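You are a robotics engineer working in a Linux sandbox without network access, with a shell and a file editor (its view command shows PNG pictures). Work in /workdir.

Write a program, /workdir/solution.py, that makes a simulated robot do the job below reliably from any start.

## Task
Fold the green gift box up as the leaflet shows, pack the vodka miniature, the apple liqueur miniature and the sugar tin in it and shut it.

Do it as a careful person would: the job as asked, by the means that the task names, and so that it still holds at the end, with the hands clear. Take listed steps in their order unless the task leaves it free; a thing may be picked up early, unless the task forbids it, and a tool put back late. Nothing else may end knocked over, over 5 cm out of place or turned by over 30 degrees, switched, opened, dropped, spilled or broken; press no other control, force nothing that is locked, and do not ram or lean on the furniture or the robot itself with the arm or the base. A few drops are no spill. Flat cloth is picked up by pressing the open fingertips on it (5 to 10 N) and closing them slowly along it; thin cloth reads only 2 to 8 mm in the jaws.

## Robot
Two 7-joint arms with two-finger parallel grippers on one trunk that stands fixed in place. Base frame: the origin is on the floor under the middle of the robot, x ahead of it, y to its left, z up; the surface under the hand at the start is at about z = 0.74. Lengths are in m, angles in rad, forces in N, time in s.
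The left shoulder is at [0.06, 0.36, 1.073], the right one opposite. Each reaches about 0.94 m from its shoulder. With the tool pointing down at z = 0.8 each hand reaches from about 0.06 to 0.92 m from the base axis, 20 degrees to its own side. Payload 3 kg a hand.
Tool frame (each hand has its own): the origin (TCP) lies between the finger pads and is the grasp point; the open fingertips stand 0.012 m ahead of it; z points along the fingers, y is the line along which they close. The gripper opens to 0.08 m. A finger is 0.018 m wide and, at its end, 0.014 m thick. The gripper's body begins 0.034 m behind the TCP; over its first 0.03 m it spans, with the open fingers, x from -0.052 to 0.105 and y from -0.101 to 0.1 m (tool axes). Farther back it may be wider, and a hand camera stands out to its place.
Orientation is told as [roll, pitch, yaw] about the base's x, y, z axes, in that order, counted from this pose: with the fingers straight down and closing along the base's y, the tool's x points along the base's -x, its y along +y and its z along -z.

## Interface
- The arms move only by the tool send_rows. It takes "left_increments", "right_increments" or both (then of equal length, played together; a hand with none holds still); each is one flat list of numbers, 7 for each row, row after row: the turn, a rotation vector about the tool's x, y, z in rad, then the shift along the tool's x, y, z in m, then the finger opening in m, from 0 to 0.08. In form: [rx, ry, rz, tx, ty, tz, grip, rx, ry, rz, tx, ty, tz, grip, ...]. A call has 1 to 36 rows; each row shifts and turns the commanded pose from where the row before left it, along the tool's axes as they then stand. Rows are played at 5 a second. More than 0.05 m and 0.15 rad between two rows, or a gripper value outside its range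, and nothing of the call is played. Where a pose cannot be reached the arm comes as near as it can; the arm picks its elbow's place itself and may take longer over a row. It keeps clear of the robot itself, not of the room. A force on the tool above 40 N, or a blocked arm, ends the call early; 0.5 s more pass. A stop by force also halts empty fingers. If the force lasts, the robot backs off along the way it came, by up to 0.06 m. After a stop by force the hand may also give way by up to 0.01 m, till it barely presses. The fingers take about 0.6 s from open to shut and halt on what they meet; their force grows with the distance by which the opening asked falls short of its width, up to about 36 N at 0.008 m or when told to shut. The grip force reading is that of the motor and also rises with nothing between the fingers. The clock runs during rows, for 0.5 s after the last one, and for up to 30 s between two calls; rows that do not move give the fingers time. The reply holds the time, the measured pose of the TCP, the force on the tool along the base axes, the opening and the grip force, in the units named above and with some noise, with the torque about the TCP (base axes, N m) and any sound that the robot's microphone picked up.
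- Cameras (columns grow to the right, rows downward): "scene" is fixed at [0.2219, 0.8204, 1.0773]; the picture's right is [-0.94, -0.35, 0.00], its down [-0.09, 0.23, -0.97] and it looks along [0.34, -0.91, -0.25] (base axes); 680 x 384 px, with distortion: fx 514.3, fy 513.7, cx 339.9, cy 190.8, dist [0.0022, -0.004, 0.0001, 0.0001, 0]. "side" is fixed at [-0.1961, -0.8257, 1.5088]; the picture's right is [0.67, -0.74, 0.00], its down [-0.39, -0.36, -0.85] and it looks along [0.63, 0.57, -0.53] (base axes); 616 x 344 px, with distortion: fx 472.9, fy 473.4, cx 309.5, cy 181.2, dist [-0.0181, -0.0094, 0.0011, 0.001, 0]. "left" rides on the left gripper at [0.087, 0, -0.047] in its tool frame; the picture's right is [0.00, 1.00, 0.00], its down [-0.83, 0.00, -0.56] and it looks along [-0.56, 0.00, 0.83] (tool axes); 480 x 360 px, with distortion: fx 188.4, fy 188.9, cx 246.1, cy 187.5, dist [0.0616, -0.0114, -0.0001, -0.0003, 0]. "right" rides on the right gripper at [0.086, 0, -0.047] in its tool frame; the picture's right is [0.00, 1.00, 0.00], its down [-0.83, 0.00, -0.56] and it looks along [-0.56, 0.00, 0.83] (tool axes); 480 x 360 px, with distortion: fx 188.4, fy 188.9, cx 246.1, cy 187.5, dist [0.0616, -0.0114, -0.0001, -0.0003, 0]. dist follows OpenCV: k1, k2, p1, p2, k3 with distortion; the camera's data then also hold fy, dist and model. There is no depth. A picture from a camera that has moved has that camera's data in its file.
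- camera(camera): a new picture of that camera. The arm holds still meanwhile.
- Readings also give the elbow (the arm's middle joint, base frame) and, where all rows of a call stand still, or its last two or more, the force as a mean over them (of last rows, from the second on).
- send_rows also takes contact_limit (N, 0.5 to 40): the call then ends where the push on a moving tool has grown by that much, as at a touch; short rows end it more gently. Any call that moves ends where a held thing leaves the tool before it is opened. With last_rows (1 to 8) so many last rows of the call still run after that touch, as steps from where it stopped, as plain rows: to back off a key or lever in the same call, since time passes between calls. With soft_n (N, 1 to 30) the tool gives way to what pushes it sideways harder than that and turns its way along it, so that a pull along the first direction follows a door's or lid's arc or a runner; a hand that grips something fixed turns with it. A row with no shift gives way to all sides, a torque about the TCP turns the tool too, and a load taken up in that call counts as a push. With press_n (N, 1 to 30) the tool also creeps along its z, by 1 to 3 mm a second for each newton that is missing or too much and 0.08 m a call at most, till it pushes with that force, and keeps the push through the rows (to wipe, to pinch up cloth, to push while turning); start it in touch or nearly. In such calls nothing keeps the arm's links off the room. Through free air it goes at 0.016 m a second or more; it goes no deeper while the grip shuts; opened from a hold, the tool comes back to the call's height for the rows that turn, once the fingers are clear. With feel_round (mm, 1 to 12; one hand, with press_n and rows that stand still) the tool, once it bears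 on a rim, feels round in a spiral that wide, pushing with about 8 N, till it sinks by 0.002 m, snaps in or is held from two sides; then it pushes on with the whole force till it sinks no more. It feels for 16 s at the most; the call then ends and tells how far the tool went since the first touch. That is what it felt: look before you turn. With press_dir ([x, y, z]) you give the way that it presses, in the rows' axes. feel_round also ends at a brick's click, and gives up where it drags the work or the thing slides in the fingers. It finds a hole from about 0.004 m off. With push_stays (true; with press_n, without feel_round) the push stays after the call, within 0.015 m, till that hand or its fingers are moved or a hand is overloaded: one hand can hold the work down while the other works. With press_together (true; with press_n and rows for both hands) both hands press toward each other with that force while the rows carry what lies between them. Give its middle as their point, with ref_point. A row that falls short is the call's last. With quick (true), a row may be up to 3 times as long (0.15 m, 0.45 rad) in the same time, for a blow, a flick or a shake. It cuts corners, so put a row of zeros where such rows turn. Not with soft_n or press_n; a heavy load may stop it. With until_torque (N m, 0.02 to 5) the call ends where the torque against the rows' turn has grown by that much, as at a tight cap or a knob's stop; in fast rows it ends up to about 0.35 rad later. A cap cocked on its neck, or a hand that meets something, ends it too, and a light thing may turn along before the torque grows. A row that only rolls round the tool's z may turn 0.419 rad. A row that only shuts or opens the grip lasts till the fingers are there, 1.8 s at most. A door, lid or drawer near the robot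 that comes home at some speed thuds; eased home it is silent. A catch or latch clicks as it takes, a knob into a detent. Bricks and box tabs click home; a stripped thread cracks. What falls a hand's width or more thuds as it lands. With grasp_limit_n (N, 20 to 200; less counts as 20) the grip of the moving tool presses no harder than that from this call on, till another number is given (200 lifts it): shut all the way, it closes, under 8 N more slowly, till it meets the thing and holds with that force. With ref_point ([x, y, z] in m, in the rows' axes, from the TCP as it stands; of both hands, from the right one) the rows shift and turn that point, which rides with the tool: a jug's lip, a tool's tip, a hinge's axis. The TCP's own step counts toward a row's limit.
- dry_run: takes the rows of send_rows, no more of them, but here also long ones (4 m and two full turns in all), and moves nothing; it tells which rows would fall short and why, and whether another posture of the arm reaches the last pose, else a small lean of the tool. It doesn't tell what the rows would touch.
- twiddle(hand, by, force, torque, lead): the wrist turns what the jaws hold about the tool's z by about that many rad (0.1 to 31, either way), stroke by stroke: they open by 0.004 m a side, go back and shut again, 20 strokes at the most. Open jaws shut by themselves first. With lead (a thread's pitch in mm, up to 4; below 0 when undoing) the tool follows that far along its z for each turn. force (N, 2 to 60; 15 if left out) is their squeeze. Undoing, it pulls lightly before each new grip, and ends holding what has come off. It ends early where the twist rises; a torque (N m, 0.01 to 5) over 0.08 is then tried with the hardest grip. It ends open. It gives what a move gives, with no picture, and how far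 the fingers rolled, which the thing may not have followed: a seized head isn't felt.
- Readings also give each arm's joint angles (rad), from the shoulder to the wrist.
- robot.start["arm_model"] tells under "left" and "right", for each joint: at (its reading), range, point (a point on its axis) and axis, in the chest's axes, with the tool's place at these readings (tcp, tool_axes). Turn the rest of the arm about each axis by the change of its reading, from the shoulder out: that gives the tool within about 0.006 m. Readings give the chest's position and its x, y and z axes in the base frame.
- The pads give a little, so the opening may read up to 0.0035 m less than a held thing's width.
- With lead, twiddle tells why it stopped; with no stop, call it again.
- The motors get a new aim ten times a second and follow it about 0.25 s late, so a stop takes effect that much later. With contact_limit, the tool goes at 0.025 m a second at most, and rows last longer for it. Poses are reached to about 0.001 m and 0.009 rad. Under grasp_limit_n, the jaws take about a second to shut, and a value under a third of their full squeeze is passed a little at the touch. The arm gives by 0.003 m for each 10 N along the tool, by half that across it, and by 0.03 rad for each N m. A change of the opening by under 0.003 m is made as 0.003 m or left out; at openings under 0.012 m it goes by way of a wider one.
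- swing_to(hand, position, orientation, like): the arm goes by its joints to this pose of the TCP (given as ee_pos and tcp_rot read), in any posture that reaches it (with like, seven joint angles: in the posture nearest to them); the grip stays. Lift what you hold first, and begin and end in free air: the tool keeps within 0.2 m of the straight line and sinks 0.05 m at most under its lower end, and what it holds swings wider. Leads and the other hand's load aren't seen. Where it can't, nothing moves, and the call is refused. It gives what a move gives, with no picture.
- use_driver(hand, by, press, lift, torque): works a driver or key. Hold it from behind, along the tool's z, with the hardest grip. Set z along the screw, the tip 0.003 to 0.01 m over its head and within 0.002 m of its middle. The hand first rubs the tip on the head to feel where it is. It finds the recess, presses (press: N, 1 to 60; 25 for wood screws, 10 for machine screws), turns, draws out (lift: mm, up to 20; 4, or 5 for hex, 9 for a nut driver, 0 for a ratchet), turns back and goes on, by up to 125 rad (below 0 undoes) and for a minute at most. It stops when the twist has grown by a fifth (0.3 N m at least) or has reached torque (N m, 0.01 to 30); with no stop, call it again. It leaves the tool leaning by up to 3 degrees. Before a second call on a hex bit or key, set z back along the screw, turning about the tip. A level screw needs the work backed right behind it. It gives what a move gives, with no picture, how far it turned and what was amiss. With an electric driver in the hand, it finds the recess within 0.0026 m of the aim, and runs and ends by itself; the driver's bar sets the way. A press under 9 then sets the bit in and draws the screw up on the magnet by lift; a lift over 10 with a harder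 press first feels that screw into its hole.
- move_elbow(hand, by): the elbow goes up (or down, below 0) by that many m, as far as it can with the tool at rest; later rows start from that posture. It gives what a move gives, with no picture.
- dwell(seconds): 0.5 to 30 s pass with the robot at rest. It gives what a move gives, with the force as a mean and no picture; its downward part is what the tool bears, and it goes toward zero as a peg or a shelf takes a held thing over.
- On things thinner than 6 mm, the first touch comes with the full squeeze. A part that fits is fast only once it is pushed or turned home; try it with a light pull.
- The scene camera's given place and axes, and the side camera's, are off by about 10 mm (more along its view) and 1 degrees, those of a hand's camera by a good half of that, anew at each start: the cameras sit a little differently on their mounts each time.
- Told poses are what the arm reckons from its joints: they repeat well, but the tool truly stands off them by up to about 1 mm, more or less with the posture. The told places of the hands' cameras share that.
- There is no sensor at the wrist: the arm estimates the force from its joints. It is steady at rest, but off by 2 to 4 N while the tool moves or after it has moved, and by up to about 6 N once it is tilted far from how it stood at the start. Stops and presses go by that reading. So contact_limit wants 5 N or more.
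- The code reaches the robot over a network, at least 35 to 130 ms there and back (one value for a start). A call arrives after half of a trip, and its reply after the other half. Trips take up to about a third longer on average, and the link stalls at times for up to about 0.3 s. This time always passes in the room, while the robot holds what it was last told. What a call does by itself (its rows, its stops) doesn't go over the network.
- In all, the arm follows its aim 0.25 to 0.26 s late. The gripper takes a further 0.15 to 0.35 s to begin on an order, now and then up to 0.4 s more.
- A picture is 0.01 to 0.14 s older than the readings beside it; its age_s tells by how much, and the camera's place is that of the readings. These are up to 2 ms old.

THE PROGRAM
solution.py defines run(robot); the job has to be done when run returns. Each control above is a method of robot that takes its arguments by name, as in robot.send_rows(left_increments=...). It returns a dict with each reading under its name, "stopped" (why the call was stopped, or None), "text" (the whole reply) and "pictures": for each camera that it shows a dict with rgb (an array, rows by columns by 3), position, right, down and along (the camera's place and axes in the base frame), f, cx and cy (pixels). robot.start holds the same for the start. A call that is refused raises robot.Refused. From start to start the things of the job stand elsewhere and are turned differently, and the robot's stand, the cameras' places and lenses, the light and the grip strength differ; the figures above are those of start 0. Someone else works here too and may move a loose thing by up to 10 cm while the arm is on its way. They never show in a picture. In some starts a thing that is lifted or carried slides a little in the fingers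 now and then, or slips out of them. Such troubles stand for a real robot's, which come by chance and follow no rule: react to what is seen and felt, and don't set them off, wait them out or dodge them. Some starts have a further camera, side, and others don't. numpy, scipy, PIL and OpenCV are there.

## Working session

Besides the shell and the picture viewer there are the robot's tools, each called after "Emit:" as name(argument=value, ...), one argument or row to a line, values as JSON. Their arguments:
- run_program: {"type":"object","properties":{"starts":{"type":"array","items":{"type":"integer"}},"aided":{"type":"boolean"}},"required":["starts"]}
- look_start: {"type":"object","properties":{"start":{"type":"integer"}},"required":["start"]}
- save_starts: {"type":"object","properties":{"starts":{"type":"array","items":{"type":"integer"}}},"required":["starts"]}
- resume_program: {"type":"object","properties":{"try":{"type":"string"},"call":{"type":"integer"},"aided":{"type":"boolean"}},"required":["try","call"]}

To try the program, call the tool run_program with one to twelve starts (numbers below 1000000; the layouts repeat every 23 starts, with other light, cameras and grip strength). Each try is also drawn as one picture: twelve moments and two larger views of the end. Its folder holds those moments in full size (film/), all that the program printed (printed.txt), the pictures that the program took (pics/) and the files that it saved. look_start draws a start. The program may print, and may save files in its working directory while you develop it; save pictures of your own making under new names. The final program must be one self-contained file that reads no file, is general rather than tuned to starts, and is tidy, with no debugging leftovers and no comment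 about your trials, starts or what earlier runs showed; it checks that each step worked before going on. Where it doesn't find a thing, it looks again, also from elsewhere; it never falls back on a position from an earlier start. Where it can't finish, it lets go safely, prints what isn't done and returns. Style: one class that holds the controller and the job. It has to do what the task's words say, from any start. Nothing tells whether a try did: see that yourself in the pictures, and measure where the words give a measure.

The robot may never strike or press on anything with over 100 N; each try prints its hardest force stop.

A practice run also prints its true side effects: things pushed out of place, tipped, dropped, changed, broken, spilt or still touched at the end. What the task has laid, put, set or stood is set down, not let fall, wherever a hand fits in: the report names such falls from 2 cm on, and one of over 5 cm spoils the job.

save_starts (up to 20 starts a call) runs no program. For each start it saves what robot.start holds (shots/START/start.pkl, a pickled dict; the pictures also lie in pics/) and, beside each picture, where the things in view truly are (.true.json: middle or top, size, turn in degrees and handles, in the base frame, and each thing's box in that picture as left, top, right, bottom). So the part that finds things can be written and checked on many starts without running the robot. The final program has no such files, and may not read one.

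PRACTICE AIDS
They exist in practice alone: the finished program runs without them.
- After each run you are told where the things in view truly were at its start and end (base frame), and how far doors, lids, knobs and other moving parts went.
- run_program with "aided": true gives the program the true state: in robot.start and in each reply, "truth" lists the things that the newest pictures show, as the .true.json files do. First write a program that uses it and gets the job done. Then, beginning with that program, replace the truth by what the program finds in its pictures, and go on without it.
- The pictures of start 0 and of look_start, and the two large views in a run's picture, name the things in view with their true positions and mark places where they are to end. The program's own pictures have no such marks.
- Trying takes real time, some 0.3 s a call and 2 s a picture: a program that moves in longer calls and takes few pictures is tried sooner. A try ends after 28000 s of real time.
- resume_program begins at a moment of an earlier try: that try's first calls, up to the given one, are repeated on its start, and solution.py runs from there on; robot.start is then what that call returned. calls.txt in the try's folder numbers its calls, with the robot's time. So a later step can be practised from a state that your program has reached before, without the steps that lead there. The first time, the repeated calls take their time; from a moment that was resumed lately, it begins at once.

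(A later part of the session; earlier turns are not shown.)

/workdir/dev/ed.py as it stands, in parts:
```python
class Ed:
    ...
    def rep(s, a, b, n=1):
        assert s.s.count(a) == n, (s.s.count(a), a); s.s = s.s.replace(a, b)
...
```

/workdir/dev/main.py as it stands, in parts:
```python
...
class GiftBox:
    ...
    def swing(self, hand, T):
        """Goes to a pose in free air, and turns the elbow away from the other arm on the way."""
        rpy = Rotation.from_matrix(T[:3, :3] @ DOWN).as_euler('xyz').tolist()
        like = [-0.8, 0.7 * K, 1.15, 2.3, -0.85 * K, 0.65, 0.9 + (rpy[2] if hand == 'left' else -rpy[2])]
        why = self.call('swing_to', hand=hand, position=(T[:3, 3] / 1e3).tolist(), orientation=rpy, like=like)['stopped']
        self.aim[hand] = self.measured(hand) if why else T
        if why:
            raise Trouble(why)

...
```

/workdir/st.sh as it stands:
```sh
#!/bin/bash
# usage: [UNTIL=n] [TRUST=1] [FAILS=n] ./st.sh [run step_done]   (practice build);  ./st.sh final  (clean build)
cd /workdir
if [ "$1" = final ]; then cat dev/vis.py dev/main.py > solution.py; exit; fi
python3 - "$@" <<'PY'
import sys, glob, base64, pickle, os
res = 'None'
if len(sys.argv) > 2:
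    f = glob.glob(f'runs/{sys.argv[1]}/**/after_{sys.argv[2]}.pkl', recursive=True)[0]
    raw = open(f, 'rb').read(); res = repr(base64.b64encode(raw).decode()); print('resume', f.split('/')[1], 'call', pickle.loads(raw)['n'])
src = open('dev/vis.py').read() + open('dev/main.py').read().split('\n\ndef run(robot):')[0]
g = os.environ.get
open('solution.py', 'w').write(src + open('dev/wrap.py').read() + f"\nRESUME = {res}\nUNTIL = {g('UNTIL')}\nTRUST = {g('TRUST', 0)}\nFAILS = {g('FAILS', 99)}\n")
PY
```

```bash
cd /workdir && cat dev/wrap.py dev/data.py dev/dry.py dev/ed.py dev/tools.py
```

```text
# ---- practice wrapper (never part of the final file)
import pickle, base64, time, traceback
np.set_printoptions(precision=1, suppress=True, linewidth=200)
SHORT = {'front': 'F', 'back': 'B', 'tuck': 'tuck', 'lid': 'lid'}
for _s in HANDS: SHORT.update({f'{_s} {a}': _s[0] + b for a, b in (('front ear', 'fe'), ('back ear', 'be'), ('wall', 'o'), ('top', 't'), ('inner', 'i'), ('wing', 'w'))})
def mine(k):
    for a, b in (('front wall', 'front'), ('back wall', 'back'), ('tuck flap', 'tuck'), ('outer wall', 'wall'), ('wall top', 'top'), ('inner wall', 'inner'), ('lid wing', 'wing')): k = k.replace(a, b)
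    return k
def log(*a):
    with open('log.txt', 'a') as f: print(*a, file=f)
class Dev(GiftBox):
    def __init__(s, robot):
        s.n = 0; s.truth = {}; s.tag = ''; s.fails = 0
        super().__init__(robot); s.take(robot.start)
    def take(s, rep):
        t = rep.get('truth')
        if t:
            if isinstance(t, dict): t = t.get('things', t)
            for x in t: s.truth[x['name'].replace('green gift box ', '')] = dict(x, at=s.n)
    def call(s, control, **a):
        s.n += 1; r = super().call(control, **a)
        if control == 'camera':
            s.take(r)
            with open('views.pkl', 'ab') as f: pickle.dump(dict(n=s.n, camera=a['camera'], state={k: v for k, v in s.state.items() if k not in ('pictures', 'text', 'truth', 'arm_model')}, truth=dict(s.truth), tag=s.tag, shape=dict(s.shape), loose=list(s.loose), changed=getattr(s, 'changed', None), by=s.where()), f)
        else:
            B = s.box if 'x' in s.shape else np.eye(4)
            log(f'#{s.n} {s.where()}', *[f"{h[0]} {(inverse(B) @ s.measured(h))[:3, 3].round().astype(int)} w={s.width(h):.1f} F={np.round(B[:3, :3].T @ s.state[h + '_ft_force']).astype(int)}" for h in HANDS], r.get('stopped') or '', *re.findall('heard.*', r.get('text', '')))
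        return r
    def where(s):
        return '/'.join([f.name for f in traceback.extract_stack() if f.name in GiftBox.__dict__ and f.name not in ('run', 'attempt', 'call', 'send', 'play', 'move', 'views')][-3:])
    def true_shape(s):
        b = s.truth['green gift box']; c = np.array(b['centre']); yaw = b['yaw']; num = []
        for k, off in (('tuck flap', 90), ('lid', 90), ('back wall', 90), ('left inner wall', 180), ('right inner wall', 0), ('left wall top', 180), ('right wall top', 0), ('left outer wall', 180), ('right outer wall', 0), ('front wall', -90)):
            if k in s.truth and 'pivot' in s.truth[k] and s.truth[k]['at'] == b['at']:
                v = np.array(s.truth[k]['pivot']) - c; d = wrap(np.degrees(np.arctan2(v[1], v[0])) - off - yaw)
                if abs(d) < 1 and np.linalg.norm(v[:2]) > 0.1: num.append(d)
        return dict({mine(k): v['now'] for k, v in s.truth.items() if 'now' in v and v['at'] >= s.n - 2}, x=c[0] * 1e3, y=c[1] * 1e3, yaw=yaw + (np.mean(num) if num else 0))
    def look(s, *changed, views=None):
        s.changed = changed; views = views or s.views(); s.changed = None; keep = {}
        real = globals()['track']
        def spy(*a): keep['r'] = real(*a); return keep['r']
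        globals()['track'] = spy; t0 = time.process_time()
        try: return super().look(*changed, views=views)
        except Trouble:
            if not TRUST: raise
            return 0
        finally:
            globals()['track'] = real; r = keep['r']; e = r.shape
            if s.truth:
                t = s.true_shape()
                log(f"#{s.n} LOOK {s.where()} {r.share:.2f} {time.process_time() - t0:.1f}s d={np.array([wrap(e[k] - t[k]) for k in PLACE])}", *[f"{SHORT[k]}={t[k]:.1f}{e.get(k, 0) - t[k]:+.1f}" for k in SHORT if k in t and (k in changed or abs(e.get(k, 0) - t[k]) > 2.5)])
                if TRUST: s.shape.update(t)
            else: log(f"#{s.n} LOOK {s.where()} {r.share:.2f} {np.array([e[k] for k in PLACE])}", *[f"{SHORT[k]}={e.get(k, 0):.1f}" for k in s.loose])
    def spot(s, name, views, z=0.0):
        ok = super().spot(name, views, z); t = s.truth.get(name)
        log(f'#{s.n} SPOT {name[:5]}', ok and (s.gifts[name][:2, 3], round(yaw_of(s.gifts[name]))), t and (np.array(t['centre']) * 1e3, t['yaw'], t['tilt'])); return ok
    def in_hand(s, hand, held):
        r = super().in_hand(hand, held); t = s.truth.get(s.holding[hand])
        log(f'#{s.n} HELD', held[:3, 3], r[:3, 3], np.degrees(twist(held, r)), t and (moved(inverse(s.measured(hand)), np.array(t['centre']) * 1e3), t['tilt'])); return r
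    def back_off(s):
        print(f'  (call {s.n})'); s.fails += 1
        if s.fails > FAILS: s.call('camera', camera='scene'); s.views(); raise StopIteration
        super().back_off()
def run(robot):
    c = Dev(robot); first = 0
    if RESUME:
        st = pickle.loads(base64.b64decode(RESUME)); first = st.pop('_done') + 1; c.__dict__.update(st); c.fails = 0
    try:
        for i, (what, step) in list(enumerate(c.steps()))[first:]:
            c.tag = what; log('==', i, what)
            if not c.attempt(what, step): print('GAVE UP', what); break
            pickle.dump(dict({k: v for k, v in c.__dict__.items() if k not in ('robot', 'state')}, _done=i), open(f'after_{i}.pkl', 'wb'))
            if i == UNTIL: break
    except StopIteration: pass
    print(f'ended at step {i}, call {c.n}, t={c.state["clock"]}')
import sys, glob, json, pickle, cv2, numpy as np
sys.path.insert(0, '/workdir/dev')
from vis import *
def mine(k):
    for a, b in (('front wall', 'front'), ('back wall', 'back'), ('tuck flap', 'tuck'), ('outer wall', 'wall'), ('wall top', 'top'), ('inner wall', 'inner'), ('lid wing', 'wing')): k = k.replace(a, b)
    return k
def true_box(t):
    b = t['green gift box']; c = np.array(b['centre']); yaw = b['yaw']; num = []
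    for k, off in (('tuck flap', 90), ('lid', 90), ('back wall', 90), ('left inner wall', 180), ('right inner wall', 0), ('left wall top', 180), ('right wall top', 0), ('left outer wall', 180), ('right outer wall', 0), ('front wall', -90)):
        if k in t and 'pivot' in t[k] and t[k].get('at') == b.get('at'):
            v = np.array(t[k]['pivot']) - c
            d = (np.degrees(np.arctan2(v[1], v[0])) - off - yaw + 180) % 360 - 180
            if abs(d) < 1 and np.linalg.norm(v) > 0.1: num.append(d)
    if num: yaw += np.mean(num)
    return pose([c[0] * 1e3, c[1] * 1e3, TABLE], rz(yaw))
def picture(f):
    p = {k: np.array(v) if isinstance(v, list) else v for k, v in json.load(open(f[:-4] + '.json')).items()}
    p['rgb'] = cv2.imread(f)[..., ::-1].copy(); return p
def load(run):
    d = glob.glob(f'/workdir/runs/{run}')[0]; out = []
    with open(glob.glob(d + '/**/views.pkl', recursive=True)[0], 'rb') as f:
        while True:
            try: out.append(pickle.load(f))
            except EOFError: break
    fs = [f for f in sorted(glob.glob(d + '/pics/*.png'), key=lambda f: int(f.split('/')[-1].split('_')[0])) if '/000_' not in f][-len(out):]
    for o, f in zip(out, fs):
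        assert o['camera'] in f.split('/')[-1]
        o['file'] = f
        if 'green gift box' in o['truth']: o['true'] = true_box(o['truth']); o['folds'] = {mine(k): v['now'] for k, v in o['truth'].items() if 'now' in v}
    return out
def hands_of(st):
    return {h: (pose(np.array(st[h + '_ee_pos']) * 1e3, Rotation.from_euler('xyz', st[h + '_tcp_rot']).as_matrix() @ DOWN), st[h + '_grip_width'] * 1e3) for h in HANDS}
def view(o): return make_view(o['camera'], picture(o['file']), hands_of(o['state']))
def shape_of(o):
    T = o['true']; return dict(o['folds'], x=T[0, 3], y=T[1, 3], yaw=np.degrees(np.arctan2(T[1, 0], T[0, 0])))
def draw(v, shape, z=2):
    im = cv2.resize(np.clip(v['rgb'][..., ::-1], 0, 255).astype('u1'), None, fx=z, fy=z, interpolation=cv2.INTER_CUBIC)
    panel, local, pixel, normal, backed, size = edges_in(v, shape)
    if not len(panel): return im
    off, clear = find_edges(v, pixel, normal, backed, 2)
    for p, n, b, o, c in zip(pixel, normal, backed, off, clear):
        q = (p + .5) * z - .5; good = c > .3 and abs(o) < 1.5
        cv2.line(im, tuple((q * 16).astype(int)), tuple(((q + 3 * n) * 16).astype(int)), ((0, 255, 255) if not b else (255, 255, 0)) if good else ((0, 0, 255) if not b else (255, 0, 255)), 1, cv2.LINE_AA, 4)
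    return im
import os
RUN58 = (26, 43, 42, 11, 5, 46, 39, 44)
ITEMS = {'vodka': 'vodka miniature', 'apple': 'apple liqueur miniature', 'tin': 'sugar tin'}
def mounts(run):
    f = f'/tmp/mounts_{run}.pkl'
    if os.path.exists(f): return pickle.load(open(f, 'rb'))
    O = load(run); V = [view(o) for o in O if o['tag'] in ('over', 'cal')]
    s = search_box(V[:2], {})
    doubt = dict(x=30, y=30, yaw=5, **{k: (6 if i < 3 else 0.7) for h in HANDS for i, k in enumerate(MOUNTS[h])})
    s, share, sd = fit(V, s, doubt, (16, 12, 8, 5, 3, 2, 2))
    t = shape_of(O[4]); print(run, round(share, 2), [round(float(wrap(s[k] - t[k])), 2) for k in PLACE], [np.round([s[k] for k in MOUNTS[h]], 1) for h in HANDS])
    pickle.dump(s, open(f, 'wb')); return s
"""Kinematic dry run of vis.py + main.py with ideal vision: reach errors, arm-arm and arm-box distances."""
import re, sys, os, traceback, types; sys.path.insert(0,'/workdir/dev')
import numpy as np, fake, geo, rooms
m=types.ModuleType('m'); exec(open('/workdir/dev/vis.py').read()+open('/workdir/dev/main.py').read(),m.__dict__)
m.K=float(os.environ.get('K',1))
class Dry(m.GiftBox):
    def call(s,control,**a):
        k=len(s.robot.log); r=super().call(control,**a); s.clicks+=1
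        w='/'.join([f.name for f in traceback.extract_stack() if f.name in m.GiftBox.__dict__ and f.name not in ('run','attempt','call','send','play','move')][-3:])
        if s.leaflet is not None:
            for h in m.HANDS:
                c=m.clearance(s.aim[h],s.jaws[h],m.moved(s.leaflet,m.TENT))
                if c<10: s.robot.log.append(f'leaflet {h} {c:.0f}')
        s.robot.log[k:]=[w+' '+l for l in s.robot.log[k:]]; return r
    def views(s,*h): return []
    def look(s,*c,views=None): return 0
    def spot(s,*a): return True
    def in_hand(s,hand,held): return held
    def pinch(s,hand,name,t=3): s.move(hand,jaws=t); s.holding[hand]=name
    def survey(s):
        r=rooms.room(s.n); s.shape,s.table,s.leaflet,s.gifts=dict(r['shape']),r['table'],r['leaflet'],dict(r['gifts']); s.overview(*m.LOOKOUTS[0]); s.overview(*m.LOOKOUTS[1])
    def drag_to(s,goal):
        def look(*c,views=None):
            st=s.hub(); d=np.r_[goal[:2]-st[:2],m.wrap(goal[2]-st[2])]; p=st+d/max(np.ceil(abs(d[2])/36),1); T=m.on_table(*p)@m.inverse(m.HUB); s.shape.update(x=T[0,3],y=T[1,3],yaw=p[2]); return 0
        s.look=look; super().drag_to(goal); del s.look
    def pry_front(s): super().pry_front(); s.shape['front']=28
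    def set_down(s,hand,held,place,axes,lowest):
        name=s.holding[hand]; super().set_down(hand,held,place,axes,lowest); s.gifts[name]=m.on_table(*place[:2],m.yaw_of(m.pose((0,0,0),axes)@held))
    def pick(s,name,leaning=False):
        f,h,g=s.best_grip(name,leaning)
        if f>0 or leaning: s.robot.log.append(f'pick {name} leaning={leaning} fault {f:.0f} tilt {np.degrees(np.arccos(-g[2,2])):.0f}')
        return super().pick(name,leaning)
for n in sys.argv[1:] if __name__=="__main__" else []:
    f=fake.Fake(int(n)); d=Dry(f); d.n=int(n); d.run(); print(n,'calls',f.n,'t %.0f'%f.t,np.round([d.shape[k] for k in m.PLACE]),end='')
    seen={}
    for l in f.log:
        if 'roll_side' in l and 'err 0' in l and "body', 'b" in l: continue
        k=l.split()[0].split('/')[-1]; g=re.search(r'err (\d+) near \((?:np.float64\()?([\d.]+).*low \(([-\d.]+)',l)
        if g: a=seen.setdefault(k,[0,99,99]); a[:]=max(a[0],int(g[1])),min(a[1],int(float(g[2]))),min(a[2],int(float(g[3])))
        else: seen[l.split(' ',1)[1][:50]]=''
    print('   ',*[f'{k}{v}' for k,v in seen.items()])
class Ed:
    def __init__(s, f): s.f = '/workdir/dev/' + f; s.s = open(s.f).read()
    def __enter__(s): return s
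    def __exit__(s, t, *a):
        if t is None: open(s.f, 'w').write(s.s)
    def rep(s, a, b, n=1):
        assert s.s.count(a) == n, (s.s.count(a), a); s.s = s.s.replace(a, b)
    def cut(s, a, b, new):
        assert s.s.count(a) == 1, a
        i = s.s.index(a); j = s.s.index(b, i + 1) if b else len(s.s); s.s = s.s[:i] + new + s.s[j:]
import cv2,numpy as np,glob,sys
def project(p,P):
    d=np.asarray(P,float)-p['position']
    z=d@p['along']; x=d@p['right']/z; y=d@p['down']/z
    k1,k2,p1,p2,k3=p['dist']; r2=x*x+y*y; f=1+k1*r2+k2*r2*r2+k3*r2**3
    u=p['cx']+p['f']*(x*f+2*p1*x*y+p2*(r2+2*x*x)); v=p['cy']+p['fy']*(y*f+p1*(r2+2*y*y)+2*p2*x*y)
    bad=(z<=0.01)|(r2>3.5)
    return np.where(bad,-99,u),np.where(bad,-99,v)
def mont(files,out,cols=3,w=None,labels=True):
    ims=[cv2.imread(f) if isinstance(f,str) else f for f in files]
    w=w or 1800//cols
    ims=[cv2.resize(i,(w,int(i.shape[0]*w/i.shape[1])),interpolation=cv2.INTER_CUBIC) for i in ims]
    h=max(i.shape[0] for i in ims)
    ims=[np.pad(i,((0,h-i.shape[0]),(0,0),(0,0))) for i in ims]
    if labels:
        for i,f in zip(ims,files):
            if isinstance(f,str): cv2.putText(i,f.split('/')[-1][:-4],(5,18),0,0.55,(0,0,255),2)
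    while len(ims)%cols: ims.append(ims[0]*0)
    cv2.imwrite(out,np.vstack([np.hstack(ims[i:i+cols]) for i in range(0,len(ims),cols)]))
if __name__=='__main__':
    # usage: tools.py run glob cols [width] [from] [to]
    run=sorted(glob.glob('/workdir/runs/*'))[-1] if sys.argv[1]=='last' else glob.glob('/workdir/runs/'+sys.argv[1]+'*')[0]
    fs=sorted(sum([glob.glob(run+'/'+g) for g in sys.argv[2].split(',')],[]))
    a=int(sys.argv[5]) if len(sys.argv)>5 else 0; b=int(sys.argv[6]) if len(sys.argv)>6 else None
    print(run,len(fs))
    mont(fs[a:b],'/workdir/v/m.png',int(sys.argv[3]),int(sys.argv[4]) if len(sys.argv)>4 else None)
```

```bash
cd /workdir/dev && python3 - <<'E'
from ed import Ed
with Ed('main.py') as e:
    e.rep("""        like = [-0.8, 0.7 * K, 1.15, 2.3, -0.85 * K, 0.65, 0.9 + (rpy[2] if hand == 'left' else -rpy[2])]
""", """        elbow_out = [-0.8, 1.1, 1.15, 2.3, -1.35, 0.65, 0.9 + (rpy[2] if hand == 'left' else -rpy[2])]
        like = elbow_out if T[2, 2] < -0.6 else [0, 0, 0, 2.3, 0, 0.65, 0]
""")
    e.rep('"""Goes to a pose in free air, and turns the elbow away from the other arm on the way."""', '"""Goes to a pose in free air. The elbow turns away from the other arm, or up if the hand is to lie flat."""')
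E
cd .. && for n in 22 15 5 3; do python3 dev/dry.py $n; done; TRUST=1 FAILS=1 ./st.sh
```

```text
The box is folded, packed and shut.
22 calls 267 t 560 [454.  62. -93.]   
The box is folded, packed and shut.
15 calls 268 t 564 [470. 110. -90.]   
The box is folded, packed and shut.
5 calls 268 t 563 [494. 168. -87.]   
The box is folded, packed and shut.
3 calls 304 t 625 [454.  58. -87.]    sugar tin leaning=True fault 0 tilt 0 vodka miniature leaning=True fault 0 tilt 20
```

Emit:
run_program(
  starts=[22,15],
  aided=true,
)

```text
start 22: the program ran to its end; ended at 595 s after 306 calls; force stops 0; side effects: none; picture: runs/059_start22/film.png
truly, at the start (base frame, m): green gift box middle [0.477, 0.067, 0.741], turned -93.0 degrees; vodka miniature middle [0.439, -0.247, 0.75], turned -108.0 degrees; green gift box inside top [0.481, 0.067, 0.743], turned -93.0 degrees; apple liqueur miniature middle [0.673, -0.192, 0.75], turned 126.0 degrees; sugar tin middle [0.775, 0.191, 0.749], turned -144.0 degrees; green gift box left lid wing middle [0.669, 0.171, 0.741], turned to 0.0 degrees (shut 90.0, open 0.0); green gift box left back ear middle [0.576, 0.189, 0.741], turned to 0.0 degrees (shut 90.0, open 0.0); green gift box lid middle [0.661, 0.056, 0.741], turned to -0.0 degrees (shut 90.0, open 0.0); green gift box back wall middle [0.57, 0.061, 0.741], turned to -0.0 degrees (shut 90.0, open 0.0); green gift box right inner wall middle [0.465, -0.137, 0.741], turned to 0.0 degrees (shut 90.0, open 0.0); green gift box left outer wall middle [0.485, 0.202, 0.741], turned to 0.0 degrees (shut 90.0, open 0.0); green gift box left wall top middle [0.487, 0.236, 0.741], turned to 0.0 degrees (shut 90.0, open 0.0); green gift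 box right back ear middle [0.561, -0.066, 0.741], turned to 0.0 degrees (shut 90.0, open 0.0); green gift box left inner wall middle [0.489, 0.271, 0.741], turned to 0.0 degrees (shut 90.0, open 0.0); green gift box right wall top middle [0.467, -0.103, 0.741], turned to 0.0 degrees (shut 90.0, open 0.0); green gift box tuck flap middle [0.749, 0.051, 0.741], turned to -0.0 degrees (shut 90.0, open 0.0)
truly, at the end (base frame, m): green gift box middle [0.453, 0.061, 0.741], turned -92.0 degrees; vodka miniature middle [0.454, 0.11, 0.753], turned -92.0 degrees; green gift box inside top [0.457, 0.061, 0.743], turned -92.0 degrees; apple liqueur miniature middle [0.453, 0.012, 0.753], turned 87.0 degrees; sugar tin middle [0.774, 0.191, 0.749], turned -145.0 degrees; green gift box tuck flap middle [0.517, 0.058, 0.952], turned to 0.0 degrees (shut 90.0, open 0.0); green gift box left lid wing middle [0.52, 0.174, 0.865], turned to 0.4 degrees (shut 90.0, open 0.0); green gift box lid middle [0.516, 0.058, 0.864], turned to 0.1 degrees (shut 90.0, open 0.0); green gift box left wall top middle [0.456, 0.161, 0.805], turned to 79.8 degrees (shut 90.0, open 0.0); green gift box left inner wall middle [0.456, 0.157, 0.775], turned to 99.5 degrees (shut 90.0, open 0.0); green gift box left outer wall middle [0.457, 0.164, 0.773], turned to 89.6 degrees (shut 90.0, open 0.0); green gift box left front ear middle [0.422, 0.162, 0.772], turned to 89.6 degrees (shut 90.0, open 0.0); green gift box left back ear middle [0.491, 0.16, 0.772], turned to 89.6 degrees (shut 90.0, open 0.0); green gift box right lid wing middle [0.512, -0.057, 0.865], turned to 0.0 degrees (shut 90.0, open 0.0); green gift box front wall middle [0.391, 0.063, 0.773], turned to 90.1 degrees (shut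 90.0, open 0.0); green gift box back wall middle [0.515, 0.059, 0.773], turned to 89.2 degrees (shut 90.0, open 0.0)
truly, parts that move: green gift box left lid wing turns from 90 (shut) to 0 (open) degrees: 0 at the start, 0 to 0.4 on the way, 0.4 at the end; green gift box left back ear turns from 90 (shut) to 0 (open) degrees: 0 at the start, 0 to 146 on the way, 89.6 at the end; green gift box lid turns from 90 (shut) to 0 (open) degrees: -0 at the start, -0 to 0.1 on the way, 0.1 at the end; green gift box back wall turns from 90 (shut) to 0 (open) degrees: -0 at the start, -0 to 89.2 on the way, 89.2 at the end; green gift box right inner wall turns from 90 (shut) to 0 (open) degrees: 0 at the start, -1 to 109.4 on the way, 99.1 at the end; green gift box left outer wall turns from 90 (shut) to 0 (open) degrees: 0 at the start, -7.2 to 90.4 on the way, 89.6 at the end; green gift box left wall top turns from 90 (shut) to 0 (open) degrees: 0 at the start, -1.5 to 99.1 on the way, 79.8 at the end; green gift box right back ear turns from 90 (shut) to 0 (open) degrees: 0 at the start, 0 to 145.6 on the way, 89.5 at the end
Could not pack the sugar tin: stopped in row 4 (left hand): the held thing left the tool; the commanded pose is now the measured one
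  (call 291)
Could not pack the sugar tin: it found no way there; nothing moved
  (call 303)
ended at step 9, call 306, t=595.2

start 15: the program ran to its end; ended at 583 s after 269 calls; force stops 0; side effects: gift box front is still touched; picture: runs/059_start15/film.png
truly, at the start (base frame, m): green gift box middle [0.491, 0.072, 0.741], turned -87.0 degrees; vodka miniature middle [0.456, -0.221, 0.75], turned -141.0 degrees; green gift box inside top [0.495, 0.072, 0.743], turned -87.0 degrees; apple liqueur miniature middle [0.648, -0.145, 0.75], turned 180.0 degrees; sugar tin middle [0.75, 0.375, 0.749], turned 60.0 degrees; green gift box left wall top middle [0.481, 0.241, 0.741], turned to 0.0 degrees (shut 90.0, open 0.0); green gift box left inner wall middle [0.478, 0.275, 0.741], turned to 0.0 degrees (shut 90.0, open 0.0); green gift box left outer wall middle [0.483, 0.206, 0.741], turned to 0.0 degrees (shut 90.0, open 0.0); green gift box left front ear middle [0.392, 0.193, 0.741], turned to -0.0 degrees (shut 90.0, open 0.0); green gift box left back ear middle [0.575, 0.204, 0.741], turned to 0.0 degrees (shut 90.0, open 0.0); green gift box right inner wall middle [0.503, -0.132, 0.741], turned to 0.0 degrees (shut 90.0, open 0.0); green gift box right wall top middle [0.501, -0.098, 0.741], turned to 0.0 degrees (shut 90.0, open 0.0); green gift box right back ear middle [0.59, -0.05, 0.741], turned to 0.0 degrees (shut 90.0, open 0.0); green gift box right outer wall middle [0.499, -0.063, 0.741], turned to 0.0 degrees (shut 90.0, open 0.0); green gift box left lid wing middle [0.669, 0.198, 0.741], turned to 0.0 degrees (shut 90.0, open 0.0); green gift box front wall middle [0.398, 0.066, 0.741], turned to 0.0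 degrees (shut 90.0, open 0.0)
truly, at the end (base frame, m): green gift box middle [0.49, 0.101, 0.742], turned -85.0 degrees; vodka miniature middle [0.456, -0.221, 0.75], turned -141.0 degrees; green gift box inside top [0.494, 0.102, 0.743], turned -85.0 degrees; apple liqueur miniature middle [0.648, -0.145, 0.75], turned 180.0 degrees; sugar tin middle [0.75, 0.375, 0.749], turned 60.0 degrees; green gift box right front ear middle [0.464, -0.001, 0.772], turned to 89.6 degrees (shut 90.0, open 0.0); green gift box right inner wall middle [0.497, 0.005, 0.775], turned to 99.8 degrees (shut 90.0, open 0.0); green gift box right wall top middle [0.498, 0.001, 0.805], turned to 79.5 degrees (shut 90.0, open 0.0); green gift box left lid wing middle [0.548, 0.222, 0.865], turned to 0.2 degrees (shut 90.0, open 0.0); green gift box left wall top middle [0.482, 0.201, 0.805], turned to 76.2 degrees (shut 90.0, open 0.0); green gift box front wall middle [0.428, 0.096, 0.773], turned to 90.2 degrees (shut 90.0, open 0.0); green gift box right outer wall middle [0.498, -0.002, 0.773], turned to 89.6 degrees (shut 90.0, open 0.0); green gift box left inner wall middle [0.482, 0.197, 0.775], turned to 102.9 degrees (shut 90.0, open 0.0); green gift box right back ear middle [0.533, 0.004, 0.773], turned to 89.5 degrees (shut 90.0, open 0.0); green gift box left outer wall middle [0.481, 0.204, 0.773], turned to 89.7 degrees (shut 90.0, open 0.0); green gift box left back ear middle [0.517, 0.204, 0.773], turned to 89.5 degrees (shut 90.0, open 0.0)
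truly, parts that move: green gift box left wall top turns from 90 (shut) to 0 (open) degrees: 0 at the start, -1.4 to 99.2 on the way, 76.2 at the end; green gift box left inner wall turns from 90 (shut) to 0 (open) degrees: 0 at the start, -0.9 to 116.3 on the way, 102.9 at the end; green gift box left outer wall turns from 90 (shut) to 0 (open) degrees: 0 at the start, -7.5 to 90.4 on the way, 89.7 at the end; green gift box left front ear turns from 90 (shut) to 0 (open) degrees: -0 at the start, -24.1 to 144.8 on the way, 89.6 at the end; green gift box left back ear turns from 90 (shut) to 0 (open) degrees: 0 at the start, 0 to 145.6 on the way, 89.5 at the end; green gift box right inner wall turns from 90 (shut) to 0 (open) degrees: 0 at the start, -1.1 to 114.2 on the way, 99.8 at the end; green gift box right wall top turns from 90 (shut) to 0 (open) degrees: 0 at the start, -1.7 to 99.1 on the way, 79.5 at the end; green gift box right back ear turns from 90 (shut) to 0 (open) degrees: 0 at the start, 0 to 146.5 on the way, 89.5 at the end
Could not raise the back and close the right side: the tabs of the right side did not click home
  (call 180)
Could not close the left side: the tabs of the left side did not click home
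  (call 266)
ended at step 6, call 269, t=582.8
```

```bash
cd /workdir && f=$(find runs/059_start22 -name log.txt); grep -E 'LOOK|SPOT|HELD|==' $f | cut -c1-200; echo; tail -22 $f | cut -c1-220
```

```text
== 0 find the things
#17 SPOT vodka (array([ 440. , -247.9]), -109) (array([ 439., -247.,  750.]), -108.0, 0)
#17 SPOT apple (array([ 676.2, -196.3]), 127) (array([ 673., -192.,  750.]), 126.0, 0)
#17 SPOT sugar (array([772.9, 191.4]), 8) (array([775., 191., 749.]), -144.0, 0)
== 1 lay the blank out
#23 LOOK lay_out/drag_to/look 0.92 0.1s d=[-0.1  0.5 -0.2]
== 2 raise the front wall
#31 LOOK raise_front/watch/look 0.77 0.4s d=[-0.5  0.5  0. ]
#34 LOOK pry_front/hover/look 0.81 0.1s d=[-0.1  0.3 -0.1]
#43 LOOK raise_front/look 0.79 0.5s d=[-0.5  0.6  0.1]
#51 LOOK raise_front/crease/look 0.80 0.5s d=[-0.7  0.7  0. ] F=87.1+14.9 lfe=-10.7+10.7 rfe=-10.7+10.7
== 3 fold the right ears in
#59 LOOK fold_ears/watch/look 0.81 0.9s d=[-0.7  0.9  0.1] rfe=-10.7-0.0 rbe=0.0-1.2
#63 LOOK hold_front/hover/look 0.82 0.1s d=[-0.2  0.7 -0.1]
#67 LOOK fold_ears/look 0.81 0.1s d=[-0.1 -0.3 -0.1]
#75 LOOK fold_ears/crease/look 0.82 0.4s d=[ 0.6 -0.3 -0.2]
#81 LOOK fold_ears/crease/look 0.85 0.4s d=[ 0.7 -0.3 -0.2] rfe=87.1-1.7
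#89 LOOK fold_ears/start_side/look 0.81 0.8s d=[-0.1  0.6 -0.2] ro=28.0-0.2 rt=5.4+3.2 ri=2.7-3.1
== 4 fold the left ears in
#99 LOOK fold_ears/watch/look 0.84 0.9s d=[-1.   1.6 -0.1] lfe=-10.7-0.2 lbe=0.3-0.6
#103 LOOK hold_front/hover/look 0.79 0.1s d=[-0.7  1.4 -0.1]
#107 LOOK fold_ears/look 0.75 0.1s d=[0.1 1.3 0.1]
#115 LOOK fold_ears/crease/look 0.76 0.4s d=[-0.2  0.1  0. ]
#121 LOOK fold_ears/crease/look 0.70 0.5s d=[-0.6  0.3  0.1] lfe=84.9+4.2
== 5 raise the back and close the right side
#131 LOOK close_right_side/watch/look 0.90 0.8s d=[-1.   0.6 -0.2] lbe=86.0+4.4 rbe=85.7+2.9 ro=28.0-0.3
#135 LOOK hold_front/hover/look 0.86 0.1s d=[-0.4 -0.1 -0. ]
#139 LOOK close_right_side/look 0.79 0.1s d=[-0.1 -0.2  0.1]
#151 LOOK close_right_side/raise_back/look 0.73 0.4s d=[-0.5  1.3  0.2] B=25.0-0.0
#158 LOOK close_right_side/raise_back/look 0.84 0.5s d=[-0.3  0.1 -0.1] B=87.5-0.5
== 6 close the left side
#180 LOOK close_left_side/watch/look 0.87 0.9s d=[0.  0.7 0.1] lbe=80.4+5.7 lo=0.6-0.5
#184 LOOK hold_front/hover/look 0.87 0.1s d=[-0.1  1.   0.2]
#188 LOOK close_left_side/look 0.82 0.1s d=[-0.   0.5  0.2]
#196 LOOK close_left_side/start_side/look 0.80 0.7s d=[0.2 0.4 0.2] lt=5.6+5.1 li=3.3-3.6
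== 7 pack the vodka miniature
#216 SPOT vodka (array([ 441.3, -246. ]), -104) (array([ 439., -247.,  750.]), -108.0, 0)
#218 LOOK pack/look 0.79 0.1s d=[-0.6  1.4  0. ]
#222 SPOT vodka (array([ 440.8, -247.8]), -108) (array([ 439., -247.,  750.]), -108.0, 0)
#224 SPOT vodka (array([ 441.1, -248.5]), -108) (array([ 439., -247.,  750.]), -108.0, 0)
#230 LOOK pack/look 0.74 0.1s d=[ 0.9  0.2 -0. ]
#231 HELD [-6.  0. 18.] [-7.3  0.  20.6] [-0.5 -0.   0. ] (array([-3.1,  0.4,  8.4]), 12)
#237 SPOT vodka (array([455.8, 109.8]), -90) (array([454., 110., 753.]), -92.0, 0)
== 8 pack the apple liqueur miniature
#242 SPOT apple False (array([ 673., -192.,  750.]), 126.0, 0)
#246 SPOT apple False (array([ 673., -192.,  750.]), 126.0, 0)
#250 SPOT apple (array([ 672.8, -196.6]), 129) (array([ 673., -192.,  750.]), 126.0, 0)
#252 LOOK pack/look 0.87 0.1s d=[-0.6  2.5  0.2]
#256 SPOT apple (array([ 672.8, -190.5]), 127) (array([ 673., -192.,  750.]), 126.0, 0)
#258 SPOT apple (array([ 673.1, -191.6]), 127) (array([ 673., -192.,  750.]), 126.0, 0)
#264 LOOK pack/look 0.89 0.1s d=[0.4 0.6 0.2]
#265 HELD [ 6.  0. 18.] [ 5.   0.  17.8] [ 2.  0. -0.] (array([ 5.6, -0. ,  8.7]), 12)
#271 SPOT apple (array([455.3,  11.8]), 90) (array([453.,  12., 753.]), 87.0, 0)
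== 9 pack the sugar tin
#276 SPOT sugar (array([775.5, 189.7]), -17) (array([775., 191., 749.]), -144.0, 0)
#278 LOOK pack/look 0.81 0.1s d=[-0.1  1.1 -0. ]
#282 SPOT sugar (array([776.3, 192.4]), -11) (array([775., 191., 749.]), -144.0, 0)
#284 SPOT sugar (array([775.8, 192.5]), -34) (array([775., 191., 749.]), -144.0, 0)
#286 SPOT sugar (array([774.8, 192.2]), -16) (array([775., 191., 749.]), -144.0, 0)
#288 SPOT sugar (array([776.2, 192.4]), -26) (array([775., 191., 749.]), -144.0, 0)
#299 SPOT sugar (array([775.7, 191.9]), -16) (array([774., 191., 749.]), -145.0, 0)
#301 LOOK pack/look 0.81 0.1s d=[-0.4  1.2 -0.1]

#279 pick/fly/swing l [-168  -39  380] w=79.8 F=[ 0  0 -1] r [418  63 330] w=79.8 F=[-1 -2 -1] 
#280 pick/fly/swing l [-141  317  330] w=79.8 F=[ 2 -1 -2] r [418  63 330] w=79.8 F=[-1  0 -1] 
#281 pack/pick l [-141  317  203] w=79.8 F=[0 0 0] r [418  63 330] w=79.8 F=[-1  0 -1] 
#282 SPOT sugar (array([776.3, 192.4]), -11) (array([775., 191., 749.]), -144.0, 0)
#283 pack/pick l [-144  318   93] w=79.8 F=[1 1 0] r [418  63 330] w=79.8 F=[ 1 -1  0] 
#284 SPOT sugar (array([775.8, 192.5]), -34) (array([775., 191., 749.]), -144.0, 0)
#285 pack/pick l [-143  318   93] w=79.8 F=[ 0 -1 -1] r [418  63 330] w=79.8 F=[ 1 -1  0] 
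#286 SPOT sugar (array([774.8, 192.2]), -16) (array([775., 191., 749.]), -144.0, 0)
#287 pack/pick l [-143  317   93] w=79.8 F=[ 1  0 -1] r [418  63 330] w=79.8 F=[ 1 -1  0] 
#288 SPOT sugar (array([776.2, 192.4]), -26) (array([775., 191., 749.]), -144.0, 0)
#289 pack/pick l [-144  318   23] w=63.8 F=[ 1 -1  0] r [418  63 330] w=79.8 F=[ 0 -2 -1] 
#290 pack/pick/pinch l [-144  318   23] w=44.8 F=[ 1 -1  0] r [418  63 330] w=79.8 F=[ 0 -2 -1] 
#291 pack/pick l [-144  318   52] w=35.0 F=[ 0  0 -2] r [418  63 330] w=79.8 F=[ 0 -2 -1] stopped in row 4 (left hand): the held thing left the tool; the commanded pose is now the measured one
#292 back_off/back_off/let_go l [-144  318   52] w=55.5 F=[ 0 -1 -2] r [418  63 330] w=79.8 F=[ 0 -2 -1] 
#293 back_off/back_off l [-144  318  170] w=55.5 F=[ 0  0 -2] r [418  63 330] w=79.8 F=[ 0 -1 -1] 
#294 seek/overview/fly l [-144  318  330] w=55.5 F=[ 1  0 -3] r [418  63 330] w=79.8 F=[-1 -1 -1] 
#295 overview/fly/swing l [-168  -39  380] w=55.5 F=[ 1  1 -1] r [418  63 330] w=79.8 F=[-2 -1 -1] 
#296 overview/fly/swing l [-168  -39  380] w=55.5 F=[ 0  1 -1] r [292 -22 380] w=79.8 F=[-3 -1 -2] 
#297 pack/seek/overview l [-168  -39  380] w=80.2 F=[ 0  1 -1] r [293 -22 380] w=79.8 F=[-3 -1 -2] 
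#299 SPOT sugar (array([775.7, 191.9]), -16) (array([774., 191., 749.]), -145.0, 0)
#301 LOOK pack/look 0.81 0.1s d=[-0.4  1.2 -0.1]
#302 pick/fly/swing l [-168  -39  380] w=80.2 F=[ 0  1 -1] r [418  63 330] w=79.8 F=[ 2  1 -1] 
```

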